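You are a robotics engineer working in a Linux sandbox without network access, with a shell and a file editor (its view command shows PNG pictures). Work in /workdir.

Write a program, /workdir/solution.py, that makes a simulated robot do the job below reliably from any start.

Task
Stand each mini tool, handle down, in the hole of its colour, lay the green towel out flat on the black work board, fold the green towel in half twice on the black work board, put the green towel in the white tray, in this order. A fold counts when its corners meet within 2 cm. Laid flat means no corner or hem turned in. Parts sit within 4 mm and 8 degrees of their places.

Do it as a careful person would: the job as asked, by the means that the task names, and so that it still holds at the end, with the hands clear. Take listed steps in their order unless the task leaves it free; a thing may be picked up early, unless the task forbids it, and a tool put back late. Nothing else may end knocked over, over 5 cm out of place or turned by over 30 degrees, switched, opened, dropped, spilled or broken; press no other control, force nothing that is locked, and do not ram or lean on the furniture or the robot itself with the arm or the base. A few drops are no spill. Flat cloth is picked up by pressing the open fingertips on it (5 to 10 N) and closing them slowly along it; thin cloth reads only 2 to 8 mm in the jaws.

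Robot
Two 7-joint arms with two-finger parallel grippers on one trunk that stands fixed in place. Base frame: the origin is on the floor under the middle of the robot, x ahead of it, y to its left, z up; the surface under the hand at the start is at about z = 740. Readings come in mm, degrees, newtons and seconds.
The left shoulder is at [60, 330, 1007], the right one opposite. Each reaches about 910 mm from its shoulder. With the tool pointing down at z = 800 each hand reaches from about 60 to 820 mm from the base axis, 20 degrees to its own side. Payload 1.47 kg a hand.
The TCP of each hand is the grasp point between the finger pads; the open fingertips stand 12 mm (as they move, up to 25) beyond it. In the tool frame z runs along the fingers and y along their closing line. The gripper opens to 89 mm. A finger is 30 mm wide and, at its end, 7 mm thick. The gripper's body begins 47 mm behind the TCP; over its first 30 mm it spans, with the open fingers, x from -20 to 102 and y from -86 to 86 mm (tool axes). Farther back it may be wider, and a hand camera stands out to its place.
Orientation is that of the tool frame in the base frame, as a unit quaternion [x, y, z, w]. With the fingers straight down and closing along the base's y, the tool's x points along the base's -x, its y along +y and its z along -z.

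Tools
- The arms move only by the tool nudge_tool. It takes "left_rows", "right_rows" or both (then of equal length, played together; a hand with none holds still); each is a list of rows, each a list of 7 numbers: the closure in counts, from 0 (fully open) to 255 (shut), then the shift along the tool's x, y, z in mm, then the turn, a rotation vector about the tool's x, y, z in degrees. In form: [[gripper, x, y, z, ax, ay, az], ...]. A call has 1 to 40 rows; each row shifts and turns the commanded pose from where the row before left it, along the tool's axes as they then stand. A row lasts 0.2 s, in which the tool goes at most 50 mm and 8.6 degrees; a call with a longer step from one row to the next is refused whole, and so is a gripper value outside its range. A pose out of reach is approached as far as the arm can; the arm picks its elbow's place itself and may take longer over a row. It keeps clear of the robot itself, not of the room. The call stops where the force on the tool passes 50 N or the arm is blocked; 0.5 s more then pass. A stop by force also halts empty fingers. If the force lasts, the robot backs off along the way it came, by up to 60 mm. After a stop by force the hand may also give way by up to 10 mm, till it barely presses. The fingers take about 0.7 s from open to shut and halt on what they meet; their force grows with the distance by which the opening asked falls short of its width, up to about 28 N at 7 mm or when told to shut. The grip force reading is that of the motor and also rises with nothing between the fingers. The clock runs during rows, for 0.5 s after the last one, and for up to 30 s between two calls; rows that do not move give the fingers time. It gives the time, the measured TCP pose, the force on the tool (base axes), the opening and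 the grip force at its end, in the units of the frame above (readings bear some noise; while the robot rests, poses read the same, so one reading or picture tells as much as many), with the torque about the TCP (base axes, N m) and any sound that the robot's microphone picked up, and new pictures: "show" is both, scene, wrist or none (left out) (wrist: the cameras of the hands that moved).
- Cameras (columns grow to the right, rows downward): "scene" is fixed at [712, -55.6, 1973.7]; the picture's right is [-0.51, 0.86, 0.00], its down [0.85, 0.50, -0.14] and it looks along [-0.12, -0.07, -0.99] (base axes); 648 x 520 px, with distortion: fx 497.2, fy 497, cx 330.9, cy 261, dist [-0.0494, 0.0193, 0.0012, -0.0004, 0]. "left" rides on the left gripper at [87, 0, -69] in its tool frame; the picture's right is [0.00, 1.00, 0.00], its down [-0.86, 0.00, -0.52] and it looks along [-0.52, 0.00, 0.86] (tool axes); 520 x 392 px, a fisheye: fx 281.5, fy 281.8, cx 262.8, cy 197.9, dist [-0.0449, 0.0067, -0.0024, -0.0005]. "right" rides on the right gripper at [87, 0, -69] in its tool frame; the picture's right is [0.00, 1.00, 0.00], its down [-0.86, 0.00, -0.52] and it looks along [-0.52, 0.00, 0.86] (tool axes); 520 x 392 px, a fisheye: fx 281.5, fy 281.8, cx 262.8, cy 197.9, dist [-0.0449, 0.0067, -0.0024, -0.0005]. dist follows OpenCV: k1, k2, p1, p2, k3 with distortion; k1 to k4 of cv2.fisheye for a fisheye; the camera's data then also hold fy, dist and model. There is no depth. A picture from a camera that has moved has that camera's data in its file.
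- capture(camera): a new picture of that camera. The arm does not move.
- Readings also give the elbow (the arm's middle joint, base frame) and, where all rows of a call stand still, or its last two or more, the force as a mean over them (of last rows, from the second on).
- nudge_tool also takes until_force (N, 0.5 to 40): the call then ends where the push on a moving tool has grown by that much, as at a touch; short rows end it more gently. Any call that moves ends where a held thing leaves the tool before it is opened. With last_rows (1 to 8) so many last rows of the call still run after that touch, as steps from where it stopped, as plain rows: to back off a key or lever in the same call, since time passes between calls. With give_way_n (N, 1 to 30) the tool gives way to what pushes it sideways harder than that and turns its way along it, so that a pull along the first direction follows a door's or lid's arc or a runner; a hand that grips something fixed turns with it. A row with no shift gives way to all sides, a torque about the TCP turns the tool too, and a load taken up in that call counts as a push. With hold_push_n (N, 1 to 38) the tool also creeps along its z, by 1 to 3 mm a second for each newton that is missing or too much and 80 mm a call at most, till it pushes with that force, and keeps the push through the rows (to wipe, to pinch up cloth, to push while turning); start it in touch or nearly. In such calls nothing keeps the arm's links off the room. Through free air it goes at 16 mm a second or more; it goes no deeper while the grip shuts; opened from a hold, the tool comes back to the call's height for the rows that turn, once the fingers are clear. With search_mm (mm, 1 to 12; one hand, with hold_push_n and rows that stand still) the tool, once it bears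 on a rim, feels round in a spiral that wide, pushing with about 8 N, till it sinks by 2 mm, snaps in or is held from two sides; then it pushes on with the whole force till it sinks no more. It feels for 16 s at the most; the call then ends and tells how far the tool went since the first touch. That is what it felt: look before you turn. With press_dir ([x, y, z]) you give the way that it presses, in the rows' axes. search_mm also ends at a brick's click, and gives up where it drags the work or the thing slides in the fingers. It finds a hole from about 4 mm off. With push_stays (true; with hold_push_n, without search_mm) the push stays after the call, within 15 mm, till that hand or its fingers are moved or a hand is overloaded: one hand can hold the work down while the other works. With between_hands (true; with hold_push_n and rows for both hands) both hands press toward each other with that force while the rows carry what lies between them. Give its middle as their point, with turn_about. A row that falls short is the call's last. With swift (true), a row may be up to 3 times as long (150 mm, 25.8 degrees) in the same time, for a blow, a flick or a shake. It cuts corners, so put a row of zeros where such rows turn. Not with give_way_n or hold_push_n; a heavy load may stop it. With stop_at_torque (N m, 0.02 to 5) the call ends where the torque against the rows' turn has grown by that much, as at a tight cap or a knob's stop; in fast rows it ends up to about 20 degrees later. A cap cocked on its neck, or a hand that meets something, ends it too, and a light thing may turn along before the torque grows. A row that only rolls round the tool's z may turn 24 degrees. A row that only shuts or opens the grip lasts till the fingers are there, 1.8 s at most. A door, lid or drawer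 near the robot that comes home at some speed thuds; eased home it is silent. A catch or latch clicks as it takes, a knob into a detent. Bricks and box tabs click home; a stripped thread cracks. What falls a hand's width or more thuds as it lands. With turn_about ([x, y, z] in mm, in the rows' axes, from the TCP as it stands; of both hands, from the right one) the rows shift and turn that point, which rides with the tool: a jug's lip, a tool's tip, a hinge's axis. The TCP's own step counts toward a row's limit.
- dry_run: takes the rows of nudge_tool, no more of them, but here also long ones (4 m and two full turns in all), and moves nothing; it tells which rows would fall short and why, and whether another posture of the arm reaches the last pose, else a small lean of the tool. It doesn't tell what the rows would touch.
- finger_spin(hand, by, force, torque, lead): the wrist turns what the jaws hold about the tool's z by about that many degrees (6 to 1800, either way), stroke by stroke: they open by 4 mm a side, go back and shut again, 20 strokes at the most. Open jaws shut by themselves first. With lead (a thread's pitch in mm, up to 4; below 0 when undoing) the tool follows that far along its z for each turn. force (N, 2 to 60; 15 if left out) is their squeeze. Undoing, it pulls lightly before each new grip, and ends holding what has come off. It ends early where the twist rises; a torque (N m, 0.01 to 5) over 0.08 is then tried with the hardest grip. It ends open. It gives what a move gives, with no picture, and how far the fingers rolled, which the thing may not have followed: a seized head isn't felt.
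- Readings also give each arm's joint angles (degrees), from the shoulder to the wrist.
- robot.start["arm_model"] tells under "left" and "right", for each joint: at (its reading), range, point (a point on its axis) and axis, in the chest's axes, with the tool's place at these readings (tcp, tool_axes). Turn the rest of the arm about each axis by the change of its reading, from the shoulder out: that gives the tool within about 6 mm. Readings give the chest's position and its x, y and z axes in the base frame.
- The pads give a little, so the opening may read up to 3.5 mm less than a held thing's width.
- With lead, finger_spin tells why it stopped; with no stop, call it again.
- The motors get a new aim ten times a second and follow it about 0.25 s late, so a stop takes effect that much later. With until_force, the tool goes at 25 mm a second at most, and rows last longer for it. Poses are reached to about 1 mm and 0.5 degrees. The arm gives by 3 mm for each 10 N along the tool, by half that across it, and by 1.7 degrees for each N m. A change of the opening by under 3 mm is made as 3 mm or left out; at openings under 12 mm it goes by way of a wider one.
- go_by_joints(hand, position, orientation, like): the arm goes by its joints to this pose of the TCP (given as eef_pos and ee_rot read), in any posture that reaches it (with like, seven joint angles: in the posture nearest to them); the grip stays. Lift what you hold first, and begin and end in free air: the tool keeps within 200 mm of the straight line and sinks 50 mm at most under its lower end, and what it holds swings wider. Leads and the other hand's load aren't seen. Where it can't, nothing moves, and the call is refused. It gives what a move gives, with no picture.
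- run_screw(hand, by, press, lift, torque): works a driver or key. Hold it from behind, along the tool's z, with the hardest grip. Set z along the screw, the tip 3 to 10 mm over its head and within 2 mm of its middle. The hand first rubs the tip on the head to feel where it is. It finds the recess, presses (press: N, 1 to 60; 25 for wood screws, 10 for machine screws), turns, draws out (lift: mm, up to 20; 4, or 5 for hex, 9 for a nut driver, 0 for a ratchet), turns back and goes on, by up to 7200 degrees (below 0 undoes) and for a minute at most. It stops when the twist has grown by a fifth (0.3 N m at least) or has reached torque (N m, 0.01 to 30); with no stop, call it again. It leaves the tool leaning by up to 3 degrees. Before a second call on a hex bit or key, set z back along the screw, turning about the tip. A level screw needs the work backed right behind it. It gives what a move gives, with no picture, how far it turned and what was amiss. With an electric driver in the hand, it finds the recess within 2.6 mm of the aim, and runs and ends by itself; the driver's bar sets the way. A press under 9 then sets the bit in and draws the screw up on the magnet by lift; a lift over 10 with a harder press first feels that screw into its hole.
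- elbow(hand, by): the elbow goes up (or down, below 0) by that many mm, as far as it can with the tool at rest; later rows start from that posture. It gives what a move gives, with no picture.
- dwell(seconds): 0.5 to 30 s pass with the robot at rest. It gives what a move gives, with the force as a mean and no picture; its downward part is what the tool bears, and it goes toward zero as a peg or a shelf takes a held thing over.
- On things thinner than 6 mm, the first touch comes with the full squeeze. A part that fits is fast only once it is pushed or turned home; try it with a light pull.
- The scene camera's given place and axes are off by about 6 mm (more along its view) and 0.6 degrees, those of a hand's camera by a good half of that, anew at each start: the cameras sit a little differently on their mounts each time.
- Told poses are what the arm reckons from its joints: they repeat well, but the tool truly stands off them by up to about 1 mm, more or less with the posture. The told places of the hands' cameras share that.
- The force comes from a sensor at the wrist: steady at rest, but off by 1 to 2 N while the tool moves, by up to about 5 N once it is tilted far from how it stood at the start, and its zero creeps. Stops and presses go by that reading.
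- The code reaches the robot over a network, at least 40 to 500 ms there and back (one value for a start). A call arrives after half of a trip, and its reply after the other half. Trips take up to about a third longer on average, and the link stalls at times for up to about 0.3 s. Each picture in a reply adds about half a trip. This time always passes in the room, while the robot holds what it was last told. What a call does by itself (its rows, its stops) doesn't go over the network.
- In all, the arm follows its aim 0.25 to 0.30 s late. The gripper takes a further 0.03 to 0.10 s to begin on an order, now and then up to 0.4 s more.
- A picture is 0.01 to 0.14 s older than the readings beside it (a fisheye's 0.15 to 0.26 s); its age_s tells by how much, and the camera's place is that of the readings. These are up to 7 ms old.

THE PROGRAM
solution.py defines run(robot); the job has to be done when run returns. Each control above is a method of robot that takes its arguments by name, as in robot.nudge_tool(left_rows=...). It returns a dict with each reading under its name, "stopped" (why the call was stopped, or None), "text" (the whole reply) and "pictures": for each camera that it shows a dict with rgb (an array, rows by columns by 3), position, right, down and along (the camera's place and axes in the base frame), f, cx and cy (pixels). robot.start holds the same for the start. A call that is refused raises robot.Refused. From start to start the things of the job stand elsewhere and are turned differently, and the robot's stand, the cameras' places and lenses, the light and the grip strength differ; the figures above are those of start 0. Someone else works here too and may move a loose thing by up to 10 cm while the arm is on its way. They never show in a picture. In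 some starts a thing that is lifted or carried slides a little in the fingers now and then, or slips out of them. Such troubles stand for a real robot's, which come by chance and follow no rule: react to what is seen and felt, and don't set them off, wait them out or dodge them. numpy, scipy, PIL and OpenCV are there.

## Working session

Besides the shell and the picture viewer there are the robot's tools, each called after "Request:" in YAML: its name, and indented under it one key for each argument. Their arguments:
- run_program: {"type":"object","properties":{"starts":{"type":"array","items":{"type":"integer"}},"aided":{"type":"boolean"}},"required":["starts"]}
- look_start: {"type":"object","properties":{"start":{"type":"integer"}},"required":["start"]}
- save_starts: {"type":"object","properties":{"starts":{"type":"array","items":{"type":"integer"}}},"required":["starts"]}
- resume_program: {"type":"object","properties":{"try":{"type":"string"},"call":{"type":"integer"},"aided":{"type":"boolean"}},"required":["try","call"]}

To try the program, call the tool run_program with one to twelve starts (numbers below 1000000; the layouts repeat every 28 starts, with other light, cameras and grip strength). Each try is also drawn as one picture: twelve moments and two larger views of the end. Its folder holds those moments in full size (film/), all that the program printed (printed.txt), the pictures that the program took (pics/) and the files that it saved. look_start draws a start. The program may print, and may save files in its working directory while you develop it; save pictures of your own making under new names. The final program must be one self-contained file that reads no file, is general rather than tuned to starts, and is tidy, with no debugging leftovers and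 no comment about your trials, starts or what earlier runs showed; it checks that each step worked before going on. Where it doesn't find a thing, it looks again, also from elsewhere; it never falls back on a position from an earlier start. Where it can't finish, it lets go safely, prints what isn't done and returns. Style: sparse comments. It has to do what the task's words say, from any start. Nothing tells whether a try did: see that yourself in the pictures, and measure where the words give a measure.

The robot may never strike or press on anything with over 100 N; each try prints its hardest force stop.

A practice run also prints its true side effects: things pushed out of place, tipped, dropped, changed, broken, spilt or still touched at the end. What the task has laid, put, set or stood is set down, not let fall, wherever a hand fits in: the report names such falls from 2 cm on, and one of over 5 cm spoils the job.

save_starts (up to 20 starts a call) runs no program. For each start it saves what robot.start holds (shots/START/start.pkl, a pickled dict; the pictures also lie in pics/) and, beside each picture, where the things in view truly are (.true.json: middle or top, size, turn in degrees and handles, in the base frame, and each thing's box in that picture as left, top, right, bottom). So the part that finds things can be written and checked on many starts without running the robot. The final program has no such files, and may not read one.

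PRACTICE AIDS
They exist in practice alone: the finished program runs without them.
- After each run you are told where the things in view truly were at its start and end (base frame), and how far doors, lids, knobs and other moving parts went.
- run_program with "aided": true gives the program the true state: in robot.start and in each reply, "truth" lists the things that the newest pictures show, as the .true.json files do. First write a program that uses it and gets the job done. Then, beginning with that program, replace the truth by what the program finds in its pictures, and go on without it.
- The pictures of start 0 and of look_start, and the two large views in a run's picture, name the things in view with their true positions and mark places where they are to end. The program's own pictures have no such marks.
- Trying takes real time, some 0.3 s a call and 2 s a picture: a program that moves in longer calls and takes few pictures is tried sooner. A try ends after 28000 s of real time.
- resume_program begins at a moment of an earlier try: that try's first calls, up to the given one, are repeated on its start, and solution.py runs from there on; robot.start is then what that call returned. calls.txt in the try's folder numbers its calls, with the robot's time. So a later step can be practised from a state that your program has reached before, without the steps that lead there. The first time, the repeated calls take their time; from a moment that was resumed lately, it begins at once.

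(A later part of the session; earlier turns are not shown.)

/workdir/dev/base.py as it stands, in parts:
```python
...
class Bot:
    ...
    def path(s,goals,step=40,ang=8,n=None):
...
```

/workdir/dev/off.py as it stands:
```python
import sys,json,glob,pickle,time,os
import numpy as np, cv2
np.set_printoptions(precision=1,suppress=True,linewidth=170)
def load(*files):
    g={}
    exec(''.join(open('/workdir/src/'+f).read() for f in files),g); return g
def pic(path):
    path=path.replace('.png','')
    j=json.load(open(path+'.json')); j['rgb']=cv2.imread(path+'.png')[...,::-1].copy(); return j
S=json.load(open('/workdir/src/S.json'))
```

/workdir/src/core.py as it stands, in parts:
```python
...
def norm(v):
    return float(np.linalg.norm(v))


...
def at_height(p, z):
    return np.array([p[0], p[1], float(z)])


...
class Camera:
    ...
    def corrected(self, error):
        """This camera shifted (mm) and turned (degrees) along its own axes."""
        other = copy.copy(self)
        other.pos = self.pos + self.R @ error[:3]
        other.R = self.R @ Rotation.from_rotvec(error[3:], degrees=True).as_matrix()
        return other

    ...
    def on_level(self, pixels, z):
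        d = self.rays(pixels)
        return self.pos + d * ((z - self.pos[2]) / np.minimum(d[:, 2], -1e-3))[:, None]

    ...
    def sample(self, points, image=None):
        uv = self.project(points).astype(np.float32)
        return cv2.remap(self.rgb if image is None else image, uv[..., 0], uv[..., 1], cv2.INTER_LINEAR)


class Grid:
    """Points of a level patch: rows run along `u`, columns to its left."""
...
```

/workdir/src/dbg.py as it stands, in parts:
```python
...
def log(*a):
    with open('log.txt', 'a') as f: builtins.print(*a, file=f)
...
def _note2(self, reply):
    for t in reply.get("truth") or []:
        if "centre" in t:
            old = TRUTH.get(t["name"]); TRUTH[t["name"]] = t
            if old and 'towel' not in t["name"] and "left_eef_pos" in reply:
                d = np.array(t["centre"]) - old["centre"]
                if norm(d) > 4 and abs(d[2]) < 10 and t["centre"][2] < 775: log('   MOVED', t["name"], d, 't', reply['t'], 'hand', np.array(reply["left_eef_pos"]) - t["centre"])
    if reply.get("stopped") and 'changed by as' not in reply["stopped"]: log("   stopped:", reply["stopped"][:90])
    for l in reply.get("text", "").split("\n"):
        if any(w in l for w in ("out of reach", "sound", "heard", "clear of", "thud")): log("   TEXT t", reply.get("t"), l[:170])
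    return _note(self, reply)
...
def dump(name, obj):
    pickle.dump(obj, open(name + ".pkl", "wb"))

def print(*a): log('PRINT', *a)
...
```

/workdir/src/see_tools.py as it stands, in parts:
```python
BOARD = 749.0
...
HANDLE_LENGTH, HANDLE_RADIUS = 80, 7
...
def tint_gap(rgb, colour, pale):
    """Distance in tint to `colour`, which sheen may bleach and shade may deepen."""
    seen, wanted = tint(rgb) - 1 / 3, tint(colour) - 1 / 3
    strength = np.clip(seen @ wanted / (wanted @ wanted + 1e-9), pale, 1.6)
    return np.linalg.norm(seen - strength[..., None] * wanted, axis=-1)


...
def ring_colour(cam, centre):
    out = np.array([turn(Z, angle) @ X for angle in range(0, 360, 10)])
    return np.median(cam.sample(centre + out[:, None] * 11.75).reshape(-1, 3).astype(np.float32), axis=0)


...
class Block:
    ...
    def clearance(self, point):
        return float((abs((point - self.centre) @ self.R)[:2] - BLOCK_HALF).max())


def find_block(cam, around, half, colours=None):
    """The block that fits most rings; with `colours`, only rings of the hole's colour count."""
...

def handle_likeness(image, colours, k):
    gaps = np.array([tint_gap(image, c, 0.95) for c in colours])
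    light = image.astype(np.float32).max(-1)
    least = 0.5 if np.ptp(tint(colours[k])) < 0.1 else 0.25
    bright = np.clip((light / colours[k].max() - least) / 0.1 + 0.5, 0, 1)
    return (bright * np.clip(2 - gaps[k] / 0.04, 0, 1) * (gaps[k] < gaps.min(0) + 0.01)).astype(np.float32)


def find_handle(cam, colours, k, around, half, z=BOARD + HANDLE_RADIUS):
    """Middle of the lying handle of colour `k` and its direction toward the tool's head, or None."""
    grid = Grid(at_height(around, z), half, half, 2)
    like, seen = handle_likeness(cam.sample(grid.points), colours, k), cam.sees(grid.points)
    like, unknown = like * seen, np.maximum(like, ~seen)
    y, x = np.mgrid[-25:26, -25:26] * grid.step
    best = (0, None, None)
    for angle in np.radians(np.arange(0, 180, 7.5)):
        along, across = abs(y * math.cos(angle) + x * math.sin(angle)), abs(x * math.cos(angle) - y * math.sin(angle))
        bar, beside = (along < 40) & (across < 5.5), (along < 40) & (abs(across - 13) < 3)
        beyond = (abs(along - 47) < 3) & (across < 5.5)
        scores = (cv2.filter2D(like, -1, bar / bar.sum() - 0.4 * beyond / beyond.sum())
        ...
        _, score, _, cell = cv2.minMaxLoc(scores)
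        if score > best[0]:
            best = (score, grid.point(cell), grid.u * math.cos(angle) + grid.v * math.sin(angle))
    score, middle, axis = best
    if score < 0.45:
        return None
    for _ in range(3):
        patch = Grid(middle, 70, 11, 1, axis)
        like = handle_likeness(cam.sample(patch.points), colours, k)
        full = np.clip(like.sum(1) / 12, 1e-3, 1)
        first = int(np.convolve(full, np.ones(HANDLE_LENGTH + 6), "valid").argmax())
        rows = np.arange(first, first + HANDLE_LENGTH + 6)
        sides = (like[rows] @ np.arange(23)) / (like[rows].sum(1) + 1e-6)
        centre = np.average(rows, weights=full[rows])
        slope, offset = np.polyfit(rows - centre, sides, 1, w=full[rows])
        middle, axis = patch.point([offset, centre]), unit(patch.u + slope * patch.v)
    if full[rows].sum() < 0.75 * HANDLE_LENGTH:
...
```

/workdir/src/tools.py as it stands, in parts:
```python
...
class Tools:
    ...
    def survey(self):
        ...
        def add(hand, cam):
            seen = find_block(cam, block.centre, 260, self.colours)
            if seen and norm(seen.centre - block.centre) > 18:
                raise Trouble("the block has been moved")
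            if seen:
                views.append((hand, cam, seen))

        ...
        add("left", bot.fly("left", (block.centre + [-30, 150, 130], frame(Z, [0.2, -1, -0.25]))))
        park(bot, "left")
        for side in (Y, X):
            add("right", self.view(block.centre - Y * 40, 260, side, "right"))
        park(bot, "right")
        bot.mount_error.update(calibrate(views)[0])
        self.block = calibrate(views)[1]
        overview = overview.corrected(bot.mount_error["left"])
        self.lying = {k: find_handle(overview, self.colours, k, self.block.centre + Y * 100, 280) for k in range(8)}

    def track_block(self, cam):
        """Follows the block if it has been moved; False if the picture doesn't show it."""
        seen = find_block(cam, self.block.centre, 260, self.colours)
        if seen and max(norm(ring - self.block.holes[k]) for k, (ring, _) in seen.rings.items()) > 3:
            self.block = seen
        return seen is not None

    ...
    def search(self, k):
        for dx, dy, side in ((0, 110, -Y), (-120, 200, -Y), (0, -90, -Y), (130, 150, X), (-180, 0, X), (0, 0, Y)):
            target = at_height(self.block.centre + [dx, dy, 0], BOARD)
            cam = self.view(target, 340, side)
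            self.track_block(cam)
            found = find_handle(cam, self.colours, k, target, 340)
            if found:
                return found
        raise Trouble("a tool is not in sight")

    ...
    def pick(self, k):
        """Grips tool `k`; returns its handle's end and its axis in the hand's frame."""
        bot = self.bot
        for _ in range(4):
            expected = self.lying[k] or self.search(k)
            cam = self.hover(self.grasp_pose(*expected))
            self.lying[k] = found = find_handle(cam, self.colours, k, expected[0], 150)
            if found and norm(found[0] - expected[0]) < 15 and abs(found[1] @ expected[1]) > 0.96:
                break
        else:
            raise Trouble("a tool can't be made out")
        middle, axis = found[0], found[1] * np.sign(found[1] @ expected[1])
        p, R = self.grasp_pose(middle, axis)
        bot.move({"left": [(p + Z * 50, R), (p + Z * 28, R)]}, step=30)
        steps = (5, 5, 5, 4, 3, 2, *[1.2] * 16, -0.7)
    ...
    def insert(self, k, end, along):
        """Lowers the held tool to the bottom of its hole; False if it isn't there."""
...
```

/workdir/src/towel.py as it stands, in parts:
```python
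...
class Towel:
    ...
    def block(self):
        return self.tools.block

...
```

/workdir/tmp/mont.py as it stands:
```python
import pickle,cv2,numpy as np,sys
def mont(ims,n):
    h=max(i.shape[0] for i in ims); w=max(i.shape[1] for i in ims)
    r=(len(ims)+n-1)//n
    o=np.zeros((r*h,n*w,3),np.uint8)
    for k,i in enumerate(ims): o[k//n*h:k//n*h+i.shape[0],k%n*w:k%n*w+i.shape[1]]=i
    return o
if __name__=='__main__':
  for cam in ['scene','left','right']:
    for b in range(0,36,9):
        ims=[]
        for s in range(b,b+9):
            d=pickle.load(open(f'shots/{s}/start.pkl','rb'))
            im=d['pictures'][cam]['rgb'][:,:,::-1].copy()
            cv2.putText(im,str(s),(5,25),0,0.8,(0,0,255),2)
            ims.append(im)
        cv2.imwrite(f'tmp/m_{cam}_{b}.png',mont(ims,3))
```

View /workdir/tmp/s.png

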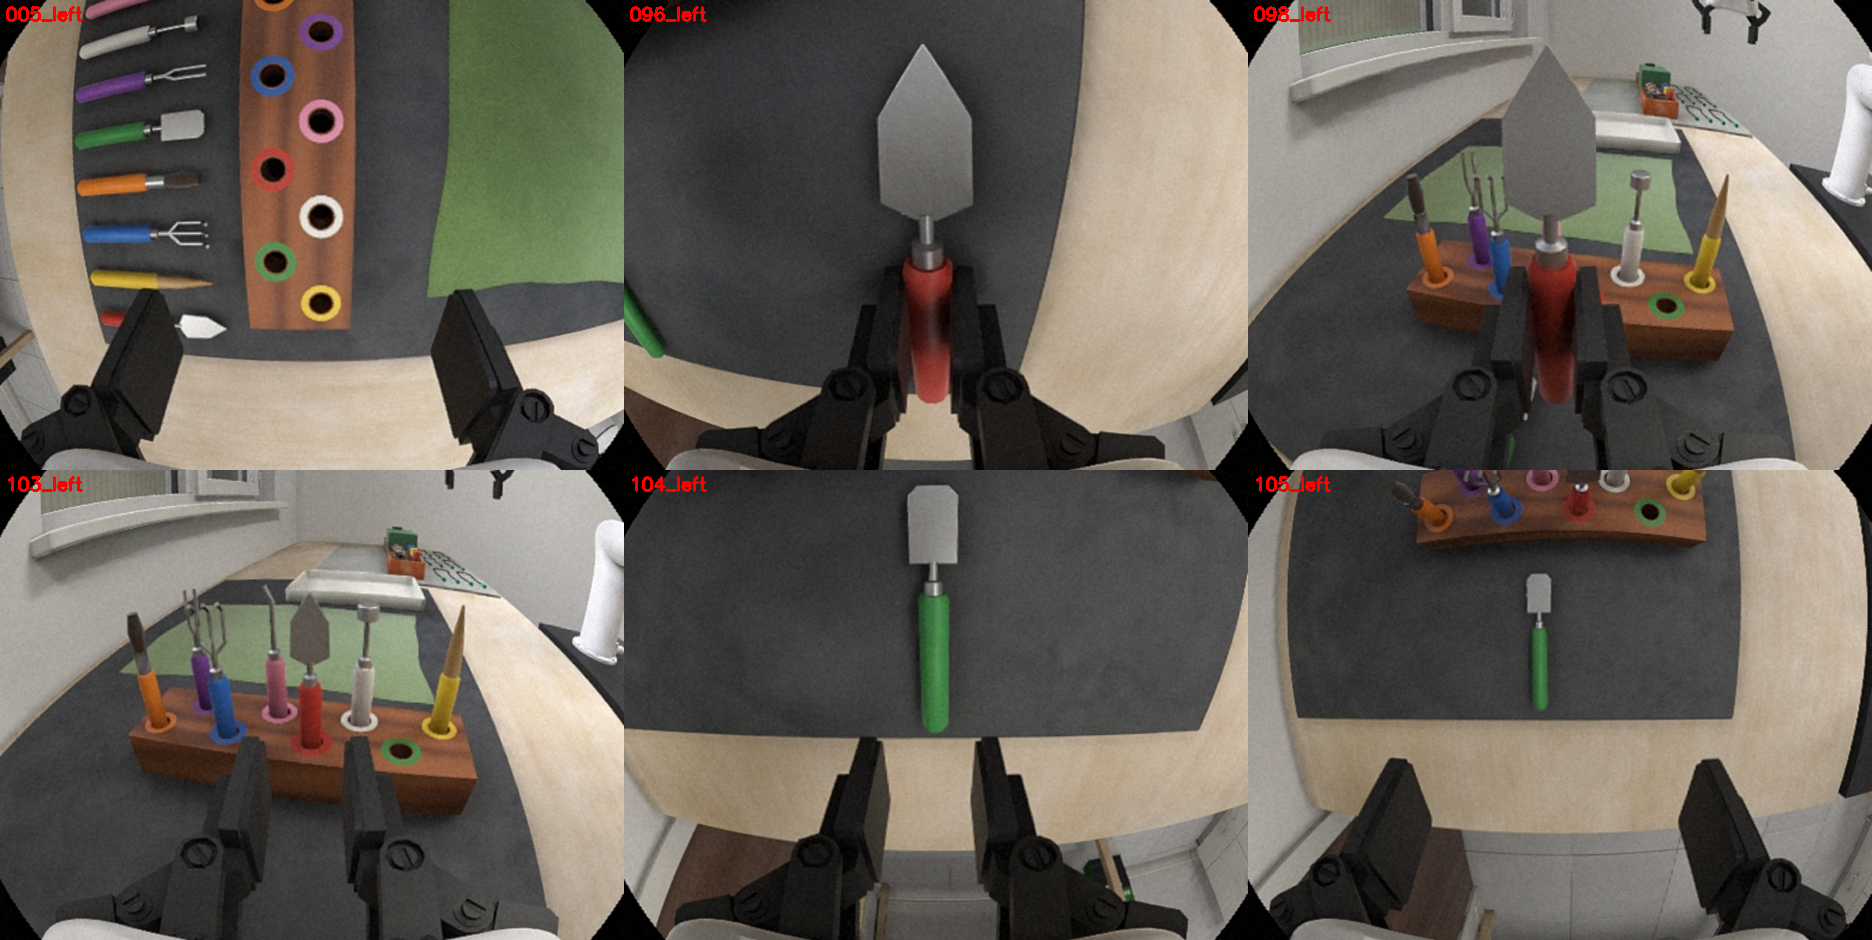

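```bash
cd /workdir; cat > tmp/d1.py <<'E'
import sys; sys.path.insert(0,'/workdir/dev')
from off import *
g=load('core.py','see_tools.py'); globals().update(g)
for run,ov,hv,yy in (('038_start169','004_left','104_left',93),('038_start173','004_left',None,193)):
    d='/workdir/runs/%s/pics/'%run
    cam=Camera(pic(d+ov),88.7)
    b=find_block(cam,[640,yy],260); col=np.array([ring_colour(cam,h) for h in b.holes]); print(col)
    if hv:
        c=Camera(pic(d+hv),30).corrected(np.array([3.8,4.4,9.8,-.1,0,.2]))
        print(find_handle(c,col,1,[662,234,756],150))
        pts=Grid([662,250,756],60,11,2,-Y).points
        im=c.sample(pts); print(im[::4,5]); print(handle_likeness(im,col,1)[::4].round(1))
        print(np.array([tint_gap(im[::4,5],cc,.95) for cc in col]).T*100)
E
python3 tmp/d1.py
```

```text
[[180.  145.   77.5]
 [ 95.5 128.5  80. ]
 [209.5 203.5 196. ]
 [170.   67.   57.5]
 [204.5 134.5 156. ]
 [ 62.   93.  148. ]
 [114.   72.  120. ]
 [144.   87.   51.5]]
None
[[143 129 111]
 [ 62 128  65]
 [ 66 129  67]
 [ 69 130  69]
 [ 75 139  79]
 [ 81 139  83]
 [ 87 140  87]
 [ 81 136  84]
 [ 75 134  78]
 [ 73 133  75]
 [ 68 125  71]
 [182 192 180]
 [155 155 151]
 [146 146 144]
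 [139 136 132]
 [134 132 131]]
[[0.  0.  0.  0.  0.  0.  0.  0.  0.  0.  0.  0. ]
 [0.  0.  0.  1.  0.4 0.2 0.3 0.4 0.9 0.  0.  0. ]
 [0.  0.  1.  0.  0.1 0.4 0.1 0.1 0.4 1.  0.  0. ]
 [0.  0.  1.  0.2 0.3 0.6 0.2 0.2 0.6 1.  0.  0. ]
 [0.  0.  0.7 0.1 0.5 0.5 0.2 0.2 0.3 1.  0.  0. ]
 [0.  0.  0.6 0.2 0.5 0.7 0.3 0.  0.1 1.  0.  0. ]
 [0.  0.  0.7 0.1 0.6 0.9 0.4 0.2 0.1 1.  0.  0. ]
 [0.  0.  0.7 0.1 0.5 0.7 0.3 0.2 0.1 1.  0.  0. ]
 [0.  0.  0.6 0.1 0.5 0.6 0.2 0.2 0.1 0.9 0.  0. ]
 [0.  0.  0.4 0.3 0.5 0.6 0.  0.  0.3 1.  0.  0. ]
 [0.  0.  0.4 0.2 0.8 0.5 0.2 0.1 0.5 1.  0.  0. ]
 [0.  0.  1.  0.7 0.  0.  0.  0.5 0.7 0.6 0.  0. ]
 [0.  0.  0.  0.  0.  0.  0.  0.  0.  0.  0.  0. ]
 [0.  0.  0.  0.  0.  0.  0.  0.  0.  0.  0.  0. ]
 [0.  0.  0.  0.  0.  0.  0.  0.  0.  0.  0.  0. ]
 [0.  0.  0.  0.  0.  0.  0.  0.  0.  0.  0.  0. ]]
[[11.4 10.1  3.3 23.   7.5 24.8 13.6 16.1]
 [24.6  7.1 20.2 41.4 28.2 29.3 31.4 32.1]
 [23.4  6.2 19.  40.2 27.  28.7 30.2 30.9]
 [22.6  5.7 18.1 39.3 26.1 28.3 29.4 30.1]
 [22.6  6.2 17.  39.  25.1 26.7 28.1 30. ]
 [21.1  5.1 15.1 37.3 23.2 25.7 26.3 28.4]
 [19.8  4.2 13.5 35.9 21.6 25.  24.7 27.1]
 [20.8  5.1 14.3 36.9 22.5 24.9 25.4 28.1]
 [21.8  5.7 16.1 38.2 24.2 26.2 27.2 29.2]
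 [22.1  5.7 16.8 38.6 24.9 26.9 28.  29.5]
 [22.3  6.  16.8 38.8 25.  26.7 28.  29.8]
 [16.7  9.1  1.9 28.4 10.7 19.5 12.9 21.8]
 [16.5 10.2  0.9 27.5  9.5 19.6 11.7 21.2]
 [16.8 10.5  1.2 27.7  9.5 19.3 11.5 21.4]
 [15.9 10.3  0.3 26.9  8.9 20.1 11.6 20.6]
 [16.6 10.7  1.  27.4  9.2 19.4 11.2 21.2]]
[[191.5 150.   67. ]
 [ 78.  111.5  68.5]
 [212.  206.  199. ]
 [151.   56.   48.5]
 [190.  124.  147.5]
 [ 52.5  83.  141. ]
 [102.   67.  113. ]
 [132.   82.   49. ]]
```

```bash
cd /workdir; ls runs/038_start169/pics | grep -v png | head -5; ls runs/038_start169; head -c 900 runs/038_start169/pics/104_left.json; echo; ls runs | sed 's/_start.*//' | uniq -c | tail -12; sed -n 95,108p runs/038_start169/calls.txt | cut -c1-200; nproc; free -g
```

```text
000_left.json
000_right.json
000_scene.json
003_left.json
004_left.json
calls.txt
film
film.png
log.txt
pics
printed.txt
solution.py
{"position": [662.1, 170.9, 919.8], "right": [-1.0, 0.0032, -0.003], "down": [0.0009, 0.8288, 0.5597], "along": [0.0043, 0.5597, -0.8288], "f": 281.5, "cx": 262.8, "cy": 197.9, "fy": 281.8, "dist": [-0.0449, 0.0067, -0.0024, -0.0005], "model": "fisheye", "age_s": 0.205}
      1 027
      1 028
      1 029
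      1 030
      1 031
      1 032
      8 033
     12 034
      1 035
      6 036
     12 037
     12 038
95 268.3 s nudge_tool
96 271.0 s nudge_tool
97 273.2 s nudge_tool
98 275.7 s nudge_tool
99 277.9 s nudge_tool
100 280.4 s nudge_tool
101 283.3 s nudge_tool
102 285.4 s nudge_tool
103 287.9 s nudge_tool
104 290.8 s nudge_tool
105 293.0 s nudge_tool
106 295.4 s nudge_tool
107 298.3 s nudge_tool
108 300.5 s nudge_tool
2
               total        used        free      shared  buff/cache   available
Mem:               3           0           3           0           0           3
Swap:              0           0           0
```

```bash
cd /workdir; cat > dev/hov.py <<'E'
import sys,re; sys.path.insert(0,'/workdir/dev')
from off import *
g=load('core.py','see_tools.py'); globals().update(g)
XS={3:486,0:530,5:574,7:618,1:662,6:706,2:749,4:793}
data=[]
for run in sorted(glob.glob('/workdir/runs/03[3-9]_start*')+glob.glob('/workdir/runs/04*_start*')):
    L=open(run+'/log.txt').read() if os.path.exists(run+'/log.txt') else ''
    if ' pick ' not in L: continue
    st=int(run.split('start')[1]); s=S[str(st%28)]
    m=re.findall(r'survey.*err \[([^\]]*)\]',L)
    err=np.array(m[-1].split(),float)
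    fs=sorted(glob.glob(run+'/pics/*_left.json'))
    col=None; hov=[]
    for f in fs:
        j=json.load(open(f))
        if col is None and abs(j['position'][2]-1019)<12 and j['along'][2]<-.9:
            cam=Camera(pic(f[:-5]),88.7); b=find_block(cam,[640,93+s],260)
            if b: col=np.array([ring_colour(cam,h) for h in b.holes]); ov=f
        if 890<j['position'][2]<930 and j['along'][1]>.45 and j['along'][2]<-.7 and 120<j['position'][1]-s<200: hov.append(f)
    if col is None: print('no col',run); continue
    seen=set(); H=[]
    for f in hov:
        c=Camera(pic(f[:-5]),30).corrected(err)
        xx=c.on_level([[262,198]],756)[0,0]
        k=min(XS,key=lambda k:abs(XS[k]-xx))
        if k in seen: continue
        seen.add(k); H.append((k,f,np.array([XS[k],252+s,756.])))
    data.append((run,s,err,col,ov,H))
pickle.dump(data,open('/workdir/tmp/hov.pkl','wb')); print(len(data),sum(len(d[-1]) for d in data))
E
time python3 dev/hov.py
cat > dev/hov2.py <<'E'
import sys,re; sys.path.insert(0,'/workdir/dev')
from off import *
g=load('core.py','see_tools.py'); globals().update(g)
data=pickle.load(open('/workdir/tmp/hov.pkl','rb'))
res={k:[] for k in range(8)}
for run,s,err,col,ov,H in data:
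    for k,f,p in H:
        c=Camera(pic(f[:-5]),30).corrected(err)
        r=find_handle(c,col,k,p,150)
        m=p if r is None else r[0]; ax=-Y if r is None else r[1]
        im=c.sample(Grid(m,30,4,1,ax).points)
        gaps=np.array([tint_gap(im,cc,.95) for cc in col])
        own=np.median(gaps[k]); oth=np.median(np.delete(gaps,k,0).min(0))
        res[k].append((own,oth,np.median(im.max(-1))/col[k].max(),handle_likeness(im,col,k).mean()))
        if r is None or norm(r[0]-p)>14 or r[1][1]>-.95: print(run[-12:],k,f[-13:],r,p)
np.set_printoptions(precision=3)
for k in res:
    a=np.array(res[k]); print(k,len(a),'own',np.percentile(a[:,0],[50,90,100]),'margin',np.percentile(a[:,1]-a[:,0],[0,10,50]),'light',np.percentile(a[:,2],[0,50,100]),'like',np.percentile(a[:,3],[0,10]))
E
time python3 dev/hov2.py
```

```text
16 128
037_start140 7 108_left.json None [618. 252. 756.]
037_start145 7 069_left.json None [618. 352. 756.]
037_start148 7 102_left.json None [618. 252. 756.]
037_start149 7 107_left.json None [618. 252. 756.]
037_start154 7 108_left.json None [618. 152. 756.]
038_start169 6 023_left.json None [706. 252. 756.]
038_start173 6 022_left.json None [706. 352. 756.]
038_start188 7 072_left.json None [618. 252. 756.]
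0 16 own [0.003 0.016 0.028] margin [0.086 0.092 0.106] light [0.782 0.899 1.137] like [1. 1.]
1 16 own [0.01  0.034 0.053] margin [0.133 0.151 0.171] light [0.757 0.896 1.061] like [0.694 0.981]
2 16 own [0.003 0.01  0.018] margin [-0.002  0.01   0.083] light [0.722 0.89  1.123] like [1. 1.]
3 16 own [0.003 0.004 0.005] margin [0.091 0.1   0.12 ] light [0.83  0.965 1.201] like [0.977 0.978]
4 16 own [0.004 0.007 0.011] margin [0.057 0.073 0.093] light [0.81  0.933 1.123] like [1. 1.]
5 16 own [0.007 0.02  0.028] margin [0.204 0.207 0.214] light [0.895 1.066 1.247] like [0.993 0.997]
6 16 own [0.011 0.049 0.077] margin [0.058 0.102 0.129] light [0.855 0.986 1.286] like [0.134 0.674]
7 16 own [0.016 0.299 0.311] margin [-0.21  -0.191  0.089] light [0.931 3.378   nan] like [0. 0.]
real	0m3.074s
user	0m4.262s
sys	0m0.193s
<string>:440: RuntimeWarning: divide by zero encountered in divide
<string>:440: RuntimeWarning: invalid value encountered in divide
/workdir/dev/hov2.py:14: RuntimeWarning: divide by zero encountered in scalar divide
  res[k].append((own,oth,np.median(im.max(-1))/col[k].max(),handle_likeness(im,col,k).mean()))
numpy/lib/_function_base_impl.py:4671: RuntimeWarning: invalid value encountered in subtract
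  diff_b_a = subtract(b, a)

real	0m11.200s
user	0m11.235s
sys	0m0.136s
```

```bash
cd /workdir; sed -i 's/-1019)<12/-1059)<12/' dev/hov.py; python3 dev/hov.py; python3 dev/hov2.py
```

```text
16 128
038_start169 1 104_left.json None [662. 252. 756.]
038_start173 1 101_left.json None [662. 352. 756.]
0 16 own [0.006 0.024 0.035] margin [0.074 0.084 0.101] light [0.791 0.928 1.172] like [0.999 1.   ]
1 16 own [0.014 0.051 0.064] margin [0.117 0.131 0.165] light [0.711 0.936 1.14 ] like [0.425 0.704]
2 16 own [0.003 0.01  0.018] margin [0.083 0.084 0.09 ] light [0.689 0.871 1.261] like [1. 1.]
3 16 own [0.004 0.006 0.008] margin [0.096 0.101 0.11 ] light [0.821 1.025 1.233] like [0.942 0.951]
4 16 own [0.004 0.01  0.014] margin [0.076 0.082 0.092] light [0.776 0.939 1.244] like [1. 1.]
5 16 own [0.009 0.013 0.018] margin [0.203 0.205 0.22 ] light [0.824 1.041 1.252] like [0.996 0.999]
6 16 own [0.014 0.032 0.043] margin [0.106 0.116 0.134] light [0.847 1.076 1.265] like [0.923 0.986]
7 16 own [0.008 0.016 0.025] margin [0.061 0.076 0.097] light [0.787 1.09  1.417] like [0.974 0.994]
```

```bash
cd /workdir; cat > dev/hov3.py <<'E'
import sys,re; sys.path.insert(0,'/workdir/dev')
from off import *
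src=open('/workdir/src/core.py').read()+open('/workdir/src/see_tools.py').read()
data=pickle.load(open('/workdir/tmp/hov.pkl','rb'))
for tol in (0.04,0.055,0.07):
    g={}; exec(src.replace('gaps[k] / 0.04','gaps[k] / %f'%tol),g); globals().update(g)
    bad=[];E=[];bo=[]
    for run,s,err,col,ov,H in data:
        o=Camera(pic(ov[:-5]),88.7).corrected(err)
        for k,f,p in H:
            c=Camera(pic(f[:-5]),30).corrected(err)
            r=find_handle(c,col,k,p,150)
            if r is None or norm(r[0]-p)>14 or r[1][1]>-.95: bad.append((run[-3:],k,r))
            else: E.append(r[0]-p)
            r=find_handle(o,col,k,[640,193+s],280)
            if r is None: bo.append((run[-3:],k))
            elif norm(r[0]-p)>14 or r[1][1]>-.95: bad.append(('OV',run[-3:],k,r))
    print(tol,bad,bo,np.mean(E,0),np.std(E,0))
E
time python3 dev/hov3.py
```

```text
0.04 [('169', 1, None), ('173', 1, None)] [('140', 3), ('149', 4), ('149', 3), ('152', 3), ('154', 4), ('154', 3), ('169', 3), ('173', 3), ('188', 3)] [-1.2 10.2  0. ] [0.9 0.9 0. ]
0.055 [('OV', '152', 4, (array([748.4, -47.7, 756. ]), array([-1.,  0., -0.]))), ('OV', '154', 4, (array([750.2, -54. , 756. ]), array([-1. ,  0.1, -0. ])))] [('140', 3), ('149', 4), ('149', 3), ('152', 3), ('154', 3), ('169', 3), ('173', 3), ('188', 3)] [-1.2 10.1  0. ] [0.9 1.  0. ]
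0.07 [('OV', '140', 4, (array([753.1,  52.9, 756. ]), array([-1.,  0., -0.]))), ('OV', '152', 4, (array([747.5, -47.6, 756. ]), array([-1.,  0., -0.]))), ('OV', '154', 4, (array([749.1, -54.2, 756. ]), array([-1. ,  0.1, -0. ])))] [('140', 3), ('149', 4), ('149', 3), ('152', 3), ('154', 3), ('169', 3), ('173', 3), ('188', 3)] [-1.2 10.1  0. ] [0.9 1.1 0. ]
real	2m24.978s
user	2m24.102s
sys	0m0.962s
```

```bash
cd /workdir; python3 - <<'E'
import re
s=open('src/see_tools.py').read()
s=s.replace("def handle_likeness(image, colours, k):","def handle_likeness(image, colours, k, slack):").replace("gaps[k] / 0.04","gaps[k] / slack")
s=s.replace("def find_handle(cam, colours, k, around, half, z=BOARD + HANDLE_RADIUS):","def find_handle(cam, colours, k, around, half, slack):").replace("grid = Grid(at_height(around, z), half, half, 2)\n    like, seen","grid = Grid(at_height(around, BOARD + HANDLE_RADIUS), half, half, 2)\n    like, seen")
s=s.replace("handle_likeness(cam.sample(grid.points), colours, k)","handle_likeness(cam.sample(grid.points), colours, k, slack)").replace("handle_likeness(cam.sample(patch.points), colours, k)","handle_likeness(cam.sample(patch.points), colours, k, slack)")
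open('src/see_tools.py','w').write(s)
s=open('src/tools.py').read()
s=s.replace("find_handle(overview, self.colours, k, self.block.centre + Y * 100, 280)","self.locate(overview, k, self.block.centre + Y * 100, 280)")
s=s.replace("find_handle(cam, self.colours, k, target, 340)","self.locate(cam, k, target, 340)").replace("find_handle(cam, self.colours, k, expected[0], 150)","self.locate(cam, k, expected[0], 150)")
s=s.replace('''    def track_block(self, cam):''','''    def locate(self, cam, k, around, half):
        for slack in (0.04, 0.07):
            found = find_handle(cam, self.colours, k, around, half, slack)
            if found and self.block.clearance(found[0]) > 10:
                return found
        return None

    def track_block(self, cam):''')
open('src/tools.py','w').write(s)
s=open('src/dbg.py').read()
s=s.replace("""if old and 'towel' not in t["name"] and""","""if old and any(w in t["name"] for w in ('mini', 'block', 'tray')) and""")
open('src/dbg.py','w').write(s)
E
for d in runs/037_start* runs/038_start*; do echo "== ${d#runs/} $(head -1 $d/log.txt | tr -d "'")"; grep -hE 'GAP|overhang|raised' $d/log.txt | awk '/GAP1/{print} /GAP2/{f=1} f' | sed -E 's/ t [0-9.]+ true .*//; s/raised l .*\| r p\[[^]]*\] F\[[^]]*\]//; s/ +/ /g; s/ real.*//' | tr '\n' ';'; echo; done
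```

```text
== 037_start140 {tools: 1, s: 0}
GAP1 fold1 [8, -5] [3, -4] [211. 213.] [301. 305.];GAP2 MAX 14 rel [[6, 10, 0], [6, 10, 4], [-6, 6, 6]] [153. 146.] [214. 206.]; overhang [22.8] edge 446.6; overhang [17.8] edge 446.5; w3.9 g29;GAP3 MAX 23 rel [[-4, 7, 1], [-20, 13, 0], [-18, -1, 2]] [202. 210.] [143. 152.] t 598;
== 037_start143 {tools: 1, s: -50}
GAP1 fold1 [9, -3] [5, -3] [210. 212.] [299. 307.];GAP2 MAX 15 rel [[-1, 15, 0], [9, 8, 2], [-4, 3, 6]] [155. 134.] [215. 201.]; overhang [19.4] edge 446.1; w3.5 g27;GAP3 MAX 184 rel [[-162, 36, 0], [-179, 43, 0], [-175, 28, 11]] [200. 216.] [100. 160.] t 525;
== 037_start145 {tools: 1, s: 100}
GAP1 fold1 [9, -4] [4, -3] [212. 212.] [301. 304.];GAP2 MAX 14 rel [[4, 9, 1], [3, 9, 3], [-10, 7, 5]] [151. 148.] [213. 206.]; overhang [22.7] edge 445.9; overhang [18.9] edge 445.7; w3.2 g28;GAP3 MAX 154 rel [[-137, 59, -6], [-138, 61, -4], [-146, 50, -4]] [196. 219.] [102. 154.] t 487;
== 037_start147 {tools: 1, s: 0}
GAP1 fold1 [9, -5] [5, -4] [212. 212.] [297. 305.];GAP2 MAX 13 rel [[7, 10, 1], [6, 9, 3], [-6, 7, 5]] [152. 144.] [214. 204.]; overhang [21.2] edge 446.1; overhang [18.4] edge 445.9; w4.4 g28;GAP3 MAX 13 rel [[-5, 4, 2], [-2, 7, 3], [0, -6, 6]] [205. 209.] [149. 148.] t 643;
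== 037_start148 {tools: 1, s: 0}
GAP1 fold1 [8, -4] [4, -4] [211. 212.] [302. 306.];GAP2 MAX 13 rel [[7, 10, 1], [7, 9, 3], [-4, 4, 5]] [153. 147.] [214. 207.]; overhang [22.] edge 445.0; overhang [18.9] edge 445.0; w4.3 g28;GAP3 MAX 16 rel [[-5, 5, 1], [-3, 6, 7], [4, -4, 11]] [207. 210.] [147. 146.] t 538;
== 037_start149 {tools: 1, s: 0}
GAP1 fold1 [6, -4] [6, -4] [191. 213.] [301. 312.];
== 037_start152 {tools: 1, s: -100}
GAP1 fold1 [10, -30] [44, -29] [208. 229.] [298. 308.];GAP2 MAX 204 rel [[41, 32, 0], [39, 33, 2], [-50, -151, 8]] [144. 150.] [233. 219.]; overhang [25.2] edge 445.1; overhang [20.1] edge 444.9; w3.5 g28;GAP3 MAX 207 rel [[-128, -14, 0], [-140, -13, 0], [67, -27, 0]] [273. 228.] [130. 115.] t 495;
== 037_start154 {tools: 1, s: -100}
GAP1 fold1 [15, -4] [5, -3] [209. 214.] [299. 304.];GAP2 MAX 15 rel [[5, 15, 0], [5, 13, 2], [-6, 8, 5]] [151. 146.] [212. 206.]; overhang [23.1] edge 445.3; overhang [19.] edge 445.4; w4.1 g7;GAP3 MAX 148 rel [[-139, 53, -7], [-139, 53, -5], [-137, 41, -3]] [203. 211.] [129. 144.] t 545;
== 037_start162 {tools: 1, s: 0}
GAP1 fold1 [8, -4] [5, -3] [211. 213.] [301. 306.];GAP2 MAX 12 rel [[4, 8, 1], [8, 8, 3], [-2, 0, 5]] [156. 140.] [211. 204.]; overhang [21.3] edge 446.1; overhang [17.9] edge 445.6; w5.3 g7;GAP3 MAX 12 rel [[-6, 4, 1], [-4, 9, 2], [0, -2, 5]] [202. 209.] [151. 148.] t 531;
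== 037_start164 {tools: 1, s: 50}
GAP1 fold1 [8, -4] [5, -4] [210. 211.] [301. 309.];GAP2 MAX 22 rel [[5, 8, 1], [21, 7, 2], [7, 5, 5]] [160. 160.] [217. 198.]; overhang [26.2] edge 444.4; overhang [20.7] edge 444.8; overhang [17.9] edge 444.6; w3.1 g26;GAP3 MAX 148 rel [[-116, 59, -1], [-130, 71, 0], [-129, 56, 7]] [202. 213.] [115. 162.] t 557;
== 037_start166 {tools: 1, s: -100}
GAP1 fold1 [12, -2] [4, -3] [210. 213.] [300. 305.];GAP2 MAX 16 rel [[1, 12, 1], [15, 6, 2], [6, 4, 4]] [155. 145.] [217. 202.]; overhang [23.3] edge 443.8; overhang [18.2] edge 443.9; w5.3 g4;GAP3 MAX 17 rel [[-6, 6, 1], [-5, 17, 1], [-1, 7, 6]] [195. 209.] [152. 157.] t 550;
== 037_start167 {tools: 1, s: 50}
GAP1 fold1 [8, -4] [4, -3] [211. 211.] [299. 306.];GAP2 MAX 15 rel [[6, 10, 1], [5, 8, 3], [-7, 5, 7]] [152. 145.] [211. 206.]; overhang [25.6] edge 444.7; overhang [18.5] edge 444.8; w4.4 g22;GAP3 MAX 20 rel [[-1, 8, 0], [-11, 9, 2], [-13, -6, 8]] [201. 208.] [148. 146.] t 608;
== 038_start169 {over3: 24, f3: 47, dx: -4, tools: 1, s: 0}
GAP1 fold1 [9, -3] [5, -3] [211. 212.] [299. 308.];GAP2 MAX 21 rel [[-1, 14, 0], [-2, 7, 3], [-15, -2, 5]] [149. 139.] [214. 209.]; overhang [32.8] edge 445.0; overhang [25.6] edge 445.1; w5.3 g28;GAP3 MAX 21 rel [[-4, 5, 2], [2, 11, 2], [10, -6, 12]] [201. 211.] [141. 143.] t 594;
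== 038_start171 {over3: 28, f3: 43, dx: -4, pl: 15, pr: 25, s: -50}
GAP1 fold1 [7, -17] [28, -16] [211. 218.] [299. 306.];GAP2 MAX 33 rel [[17, 8, 0], [8, 12, 3], [21, -18, 9]] [147. 125.] [213. 208.]; overhang [32.5] edge 443.5; overhang [28.5] edge 443.5; w4.3 g9;GAP3 MAX 149 rel [[-119, 91, 0], [-129, 67, 1], [-96, 92, 3]] [190. 208.] [111. 150.] t 324;
== 038_start173 {over3: 24, f3: 43, dx: 0, tools: 1, s: 100}
GAP1 fold1 [8, -5] [5, -4] [211. 212.] [302. 309.];GAP2 MAX 14 rel [[7, 9, 1], [9, 9, 3], [-5, 6, 5]] [157. 147.] [212. 206.]; overhang [28.] edge 444.5; overhang [25.] edge 444.6; w3.8 g27;GAP3 MAX 26 rel [[1, 13, 1], [-17, 5, 0], [-11, -10, 4]] [219. 208.] [143. 127.] t 607;
== 038_start177 {over3: 26, f3: 45, dx: -7, pl: 15, pr: 25, s: 0}
GAP1 fold1 [8, -4] [3, -4] [210. 212.] [301. 307.];GAP2 MAX 20 rel [[6, 8, 1], [-2, 14, 3], [-14, 12, 5]] [155. 146.] [216. 204.]; overhang [27.5] edge 445.6; w14.4 g25;GAP3 MAX 188 rel [[23, 49, 0], [-161, 88, 0], [-160, 76, 2]] [273. 206.] [ 65. 121.] t 317;
== 038_start178 {over3: 28, f3: 47, dx: 0, pl: 15, pr: 25, s: 0}
GAP1 fold1 [6, -7] [9, -6] [210. 212.] [301. 310.];GAP2 MAX 18 rel [[6, 8, 1], [17, 7, 2], [7, 1, 5]] [160. 140.] [214. 209.]; overhang [30.8] edge 443.5; overhang [26.7] edge 443.7; w4.1 g28;GAP3 MAX 149 rel [[-126, 69, 3], [-126, 80, 1], [-123, 71, 5]] [200. 214.] [101. 161.] t 285;
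== 038_start180 {over3: 24, f3: 43, dx: -4, s: -100}
GAP1 fold1 [9, -6] [7, -5] [207. 213.] [301. 308.];GAP2 MAX 19 rel [[3, 12, 1], [2, 8, 3], [-8, -4, 5]] [153. 138.] [214. 209.]; overhang [27.6] edge 446.1; overhang [24.9] edge 445.8; w4.5 g28;GAP3 MAX 15 rel [[-11, 7, 0], [-11, 5, 3], [-5, -6, 6]] [202. 210.] [145. 142.] t 268;
== 038_start183 {over3: 28, f3: 43, dx: -4, pl: 15, pr: 25, s: -50}
GAP1 fold1 [9, -3] [5, -3] [211. 212.] [301. 309.];GAP2 MAX 22 rel [[-2, 15, 0], [1, 14, 1], [-16, 2, 9]] [153. 139.] [213. 207.]; overhang [33.2] edge 444.5; overhang [29.3] edge 444.7; w12.4 g28;GAP3 MAX 155 rel [[-135, 38, 0], [-152, 34, 0], [-149, 12, 6]] [202. 225.] [ 87. 151.] t 266;
== 038_start184 {over3: 24, f3: 47, dx: -4, s: -100}
GAP1 fold1 [10, -2] [7, -3] [210. 212.] [300. 310.];GAP2 MAX 22 rel [[-1, 15, 0], [-1, 9, 2], [-19, 2, 5]] [151. 135.] [215. 210.]; overhang [31.8] edge 445.2; overhang [24.6] edge 445.3; w4.4 g25;GAP3 MAX 25 rel [[-11, -1, 0], [-16, 0, 6], [-13, -21, 5]] [209. 210.] [149. 142.] t 271;
== 038_start185 {over3: 22, f3: 40, dx: -7, tools: 1, s: 0}
GAP1 fold1 [6, -5] [4, -5] [209. 212.] [301. 307.];GAP2 MAX 20 rel [[7, 5, 2], [-3, 11, 3], [-13, 9, 5]] [154. 145.] [214. 202.]; overhang [27.7] edge 445.4; overhang [22.9] edge 445.2; w12.9 g28;GAP3 MAX 212 rel [[39, 39, 0], [-173, 20, 0], [-172, 12, 1]] [202. 231.] [ 57. 172.] t 471;
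== 038_start188 {over3: 26, f3: 45, dx: -4, tools: 1, s: 0}
GAP1 fold1 [7, -4] [6, -4] [212. 212.] [302. 307.];GAP2 MAX 15 rel [[6, 10, 1], [4, 10, 4], [-9, 8, 6]] [152. 146.] [214. 208.]; overhang [32.] edge 444.7; overhang [25.1] edge 444.6; w6.0 g7;GAP3 MAX 27 rel [[-21, 15, 2], [-25, 12, 2], [-20, 3, 6]] [204. 214.] [132. 144.] t 480;
== 038_start191 {over3: 22, f3: 45, dx: -4, pl: 15, pr: 25, s: 0}
GAP1 fold1 [8, -5] [7, -5] [212. 209.] [300. 306.];GAP2 MAX 12 rel [[5, 9, 1], [4, 9, 3], [-5, 2, 5]] [152. 134.] [211. 210.]; overhang [28.4] edge 444.8; overhang [23.5] edge 444.7; w4.0 g28;GAP3 MAX 27 rel [[0, 13, 1], [-18, 0, 0], [-14, -11, 3]] [217. 207.] [136. 135.] t 264;
== 038_start194 {over3: 28, f3: 47, dx: -4, pl: 15, pr: 25, s: -100}
GAP1 fold1 [15, -10] [7, -10] [211. 183.] [307. 301.];GAP2 MAX 23 rel [[11, 14, 1], [10, 4, 3], [-2, -5, 5]] [159. 146.] [212. 206.]; overhang [36.3] edge 445.0; overhang [32.3] edge 445.0; overhang [26.5] edge 444.8; w4.0 g26;GAP3 MAX 28 rel [[-3, 12, 0], [-3, 15, 19], [2, 2, 26]] [202. 210.] [141. 147.] t 311;
```

```bash
cd /workdir; cat dev/ik_scoop.py | head -40; grep -il scoop src/*.py dev/*.py; for f in x6 x7 x8 x9 x10 x11 x12 x13 x14 x15 x16; do echo "--- $f"; head -c 420 src/$f.py; echo; done
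```

```text
from off import *
g=load('core.py'); globals().update({k:v for k,v in g.items() if not k.startswith('__')})
st=pickle.load(open('/workdir/shots/1/start.pkl','rb'))
arms={h:Arm(st,h) for h in HANDS}
print(arms['left'].limits.T)
rng=np.random.default_rng(0)
def sols(h,p,R,n=40):
    A=arms[h]; out=[]
    for _ in range(n):
        q=rng.uniform(np.maximum(A.limits[:,0],-180),np.minimum(A.limits[:,1],180))
        q,e=A.solve(q,p,R,60)
        if e<1: out.append(q)
    return out
for h,ys in (('left',(10,-90,-190,-290)),('right',(10,-140,-290))):
  for y in ys:
    for side in (1,-1):
        e=math.radians(33); z=np.array([math.cos(e),0,-math.sin(e)])
        R=frame(side*Y,z); p=np.array([455,y,775.])
        A=arms[h]
        res=[]
        for q7 in (-150,-60,60,150):
            tr,m=A.follow([*UPRIGHT,q7],[(p,R)])
            if m<1: res.append(tr[-1])
        if res:
            q=min(res,key=lambda q:abs(q[6])); pts=A.forward(q)[2]
            print(h,y,'cam',side,q.round(),'elbow',pts[3].round(),'wrist',pts[5].round())
        else: print(h,y,'cam',side,'none',len(sols(h,p,R)))
src/x10.py
--- x6

V = dict(sp=3)
def run(robot):
    bot = Robot(robot)
    T = Towel(bot, None)
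    ptc(bot, 'begin'); sh(bot, 'pose')
    base = {h: bot.pose(h) for h in HANDS}
    def stroke(push, amount, opening=8, dx=0, per=4):
        poses = {h: tip_pose(at_height(p + X * dx, BOARD + 4), R, opening) for h, (p, R) in base.items()}
        T.touch(poses, opening, push); sh(bot, ' touched')
        bot.shift(dict.fromkeys(poses, 
--- x7

V = dict(lv=18, h1=50, in1=30, in2=18, w1=50, w2=50, f1=5, lean2=0, b2=0, b3=0, T2=240, B2=130, dip2=28, edge=445, lane=-139)
def run(robot):
    V.update(VARIANTS[START]); log(VARIANTS[START])
    bot = Robot(robot); T = Towel(bot, None); ptc(bot, 'begin')
    t = tc(); v = unit(flat(t[0] + t[3] - t[1] - t[2])); u = np.cross(v, Z)
    hem = at_height((t[2] + t[3]) / 2, BOARD + 2) - u * 8 + v * 2
    roll = find_tow
--- x8

V = dict(lv=18, in2=14, w2=50, b3=0, edge=445, lane=-139)
def run(robot):
    V.update(VARIANTS[START]); log(VARIANTS[START])
    bot = Robot(robot); T = Towel(bot, None); ptc(bot, 'begin')
    t = tc(); v = unit(flat(t[0] + t[3] - t[1] - t[2])); u = np.cross(v, Z)
    hem = at_height((t[2] + t[3]) / 2, BOARD + 2) - u * 8 + v * 2
    roll = find_towel(bot.look('right'), hem + u * 200, 200, BOARD + 5).edge(hem + u * 
--- x9

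V = dict(lv=18, lean=45, T=240, B=120, dip=28, low=6, edge=445, lane=-139, rel=20)
def run(robot):
    V.update(VARIANTS[START]); log(VARIANTS[START])
    bot = Robot(robot); T = Towel(bot, None); ptc(bot, 'begin'); bot.asked = dict(left=0, right=0)
    now = {h: bot.pose(h) for h in HANDS}
    tips = {h: p + R[:, 2] * 25 for h, (p, R) in now.items()}
    def at(up, y, lean):
        out = {}
        for h, (p, R) i
--- x10

V = dict(w=88.7, inset=20, side=-1, edge=445, path=[(-12, 0, 62), (5, 0, 62), (10, 10, 55), (17, 22, 42), (27, 30, 30), (45, 22, 28)], shots=[1, 2, 3, 4, 5], x0=432, h='left')
def scoop_pose(lip, R, w):
    down = R[:, 1] * -np.sign(R[2, 1])
    return lip - R[:, 2] * finger_reach(w) - down * w / 2, R
def run(robot):
    V.update(VARIANTS[START]); log(VARIANTS[START]); h = V['h']
    bot = Robot(robot); T = Towel(bo
--- x11

V = dict(spin=90, edge=445, over=7, yc=-150, push=5, deg=4)
def twist(bot, R, at, moves, push):
    p = tip_pose(at, R, FULL_OPEN)
    bot.move({'right': [(p[0] + Z * 70, R)]}, width={'right': FULL_OPEN})
    Towel(bot, None).touch({'right': p}, FULL_OPEN, push)
    rows = []
    for shift, spin in moves:
        n = max(1, math.ceil(norm(shift) / 8), math.ceil(abs(spin) / V['deg']))
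        for _ in range(n):
     
--- x12

V = dict(edge=445, over=12, push=5, deg=4, f=30, gap=11, pin=7, inl=22, inr=18, low=741.8, H=140, short=30, zend=10, rel=50, stage=9)
def pin_pose(pin, side, u, tilt, w):
    R = frame(side, turn(np.cross(-Z, u), tilt) @ -Z)
    return pin - R[:, 2] * finger_reach(w) - R[:, 1] * np.sign(R[:, 1] @ u) * w / 2, R
def edge_pinch(bot, pins, u, w0):
    def tilt(w): return math.degrees(math.asin((BOARD + 2.5 - V['low']) /
--- x13

V = dict(path=[(120, 125), (80, 95), (53, 50)], low=[(25, 22), (0, 10), (-15, 9)], rel=40, adv=20, out=[(20, 6), (30, 80)], lv=14, lean=0)
def run(robot):
    V.update(VARIANTS[START]); log(VARIANTS[START])
    bot = Robot(robot); T = Towel(bot, None); ptc(bot, 'begin'); bot.asked = dict(left=0, right=0)
    R = {h: frame(SIDES[h] * Y) for h in HANDS}
    tips = {h: at_height(bot.pose(h)[0], BOARD) for h in HANDS}
 
--- x14

V = {}
def run(robot):
    bot = Robot(robot); ptc(bot, 'begin')
    bot.move({'left': [(np.array([470, 40, 960.]), frame(Y))], 'right': [(np.array([470, -230, 900.]), frame(-Y))]})
    bot.fly('left', (np.array([470, 30, 990.]), frame(-Y)))
    bot.move({'left': [(np.array([470, 0, 900.]), frame(-Y))]}, width=dict(left=45, right=45))
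    log(bot.joints('left'), bot.joints('right'))
    r = robot.dry_run(left_rows=[
--- x15

def run(robot):
    V = VARIANTS[START]; bot = Robot(robot); T = Towel(bot, None)
    for h in HANDS: bot.asked[h] = 0
    t = tc(); far = t[3][0] + 2; R = frame(-Y)
    ys = {h: bot.pose(h)[0][1] + V.get('dy', 10) for h in HANDS}
    log(V); ptc(bot, 'begin')
    for back, up in V['path']:
        if V.get('track'): far = tc()[3][0] + 2
        bot.move({h: [tip_pose(np.array([far - back, ys[h], BOARD + up]), R)] f
--- x16

def run(robot):
    V = VARIANTS[START]; bot = Robot(robot); T = Towel(bot, None); log(V)
    R = frame(Y); tip = np.array([*V['at'], BOARD + 2.]); d = np.array([*V['d'], 0.])
    R = T.leaning('right', [tip + Z * 120], R, X)
    poses = {'right': tip_pose(tip, R)}
    T.bring(poses, opening=8)
    T.touch(poses, 8, V['push']); sh(bot, 'touch', ['right'])
    for k in range(V['n']):
        bot.shift({'right': d}, 3
```

```bash
cd /workdir; for r in 037_start140 038_start173 037_start162 037_start145; do ls runs/$r/pics | grep png | tail -6 | tr '\n' ' '; echo; done; cat dev/f3.py; python3 dev/f3.py 037 -5,-4,-3,-2,-1 5 140 162 145 167
```

```text
229_right.png 231_right.png 238_right.png 239_right.png 240_right.png 245_right.png 
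234_right.png 236_right.png 242_right.png 243_right.png 245_right.png 248_right.png 
222_right.png 224_right.png 231_right.png 232_right.png 233_right.png 238_right.png 
195_right.png 197_right.png 204_right.png 205_right.png 206_right.png 211_right.png 
# f3.py RUN a:b starts... : per start the last right pictures
import sys,glob,cv2,os
sys.path.insert(0,'/workdir/tmp')
from mont import mont
run=sys.argv[1]; idx=[int(i) for i in sys.argv[2].split(',')]; cols=int(sys.argv[3]); ims=[]
for s in sys.argv[4:]:
    fs=sorted(glob.glob('/workdir/runs/%s_start%s/pics/*_right.png'%(run,s)))
    for f in [fs[i] for i in idx]:
        im=cv2.imread(f)[20:330,90:440]; im=cv2.resize(im,None,fx=.75,fy=.75,interpolation=cv2.INTER_AREA)
        im=(255*(im/255.)**.8).astype('uint8')
        cv2.putText(im,s+' '+os.path.basename(f)[:-4],(5,20),0,.5,(0,0,255),2); ims.append(im)
cv2.imwrite('/workdir/tmp/s.png',mont(ims,cols))
```

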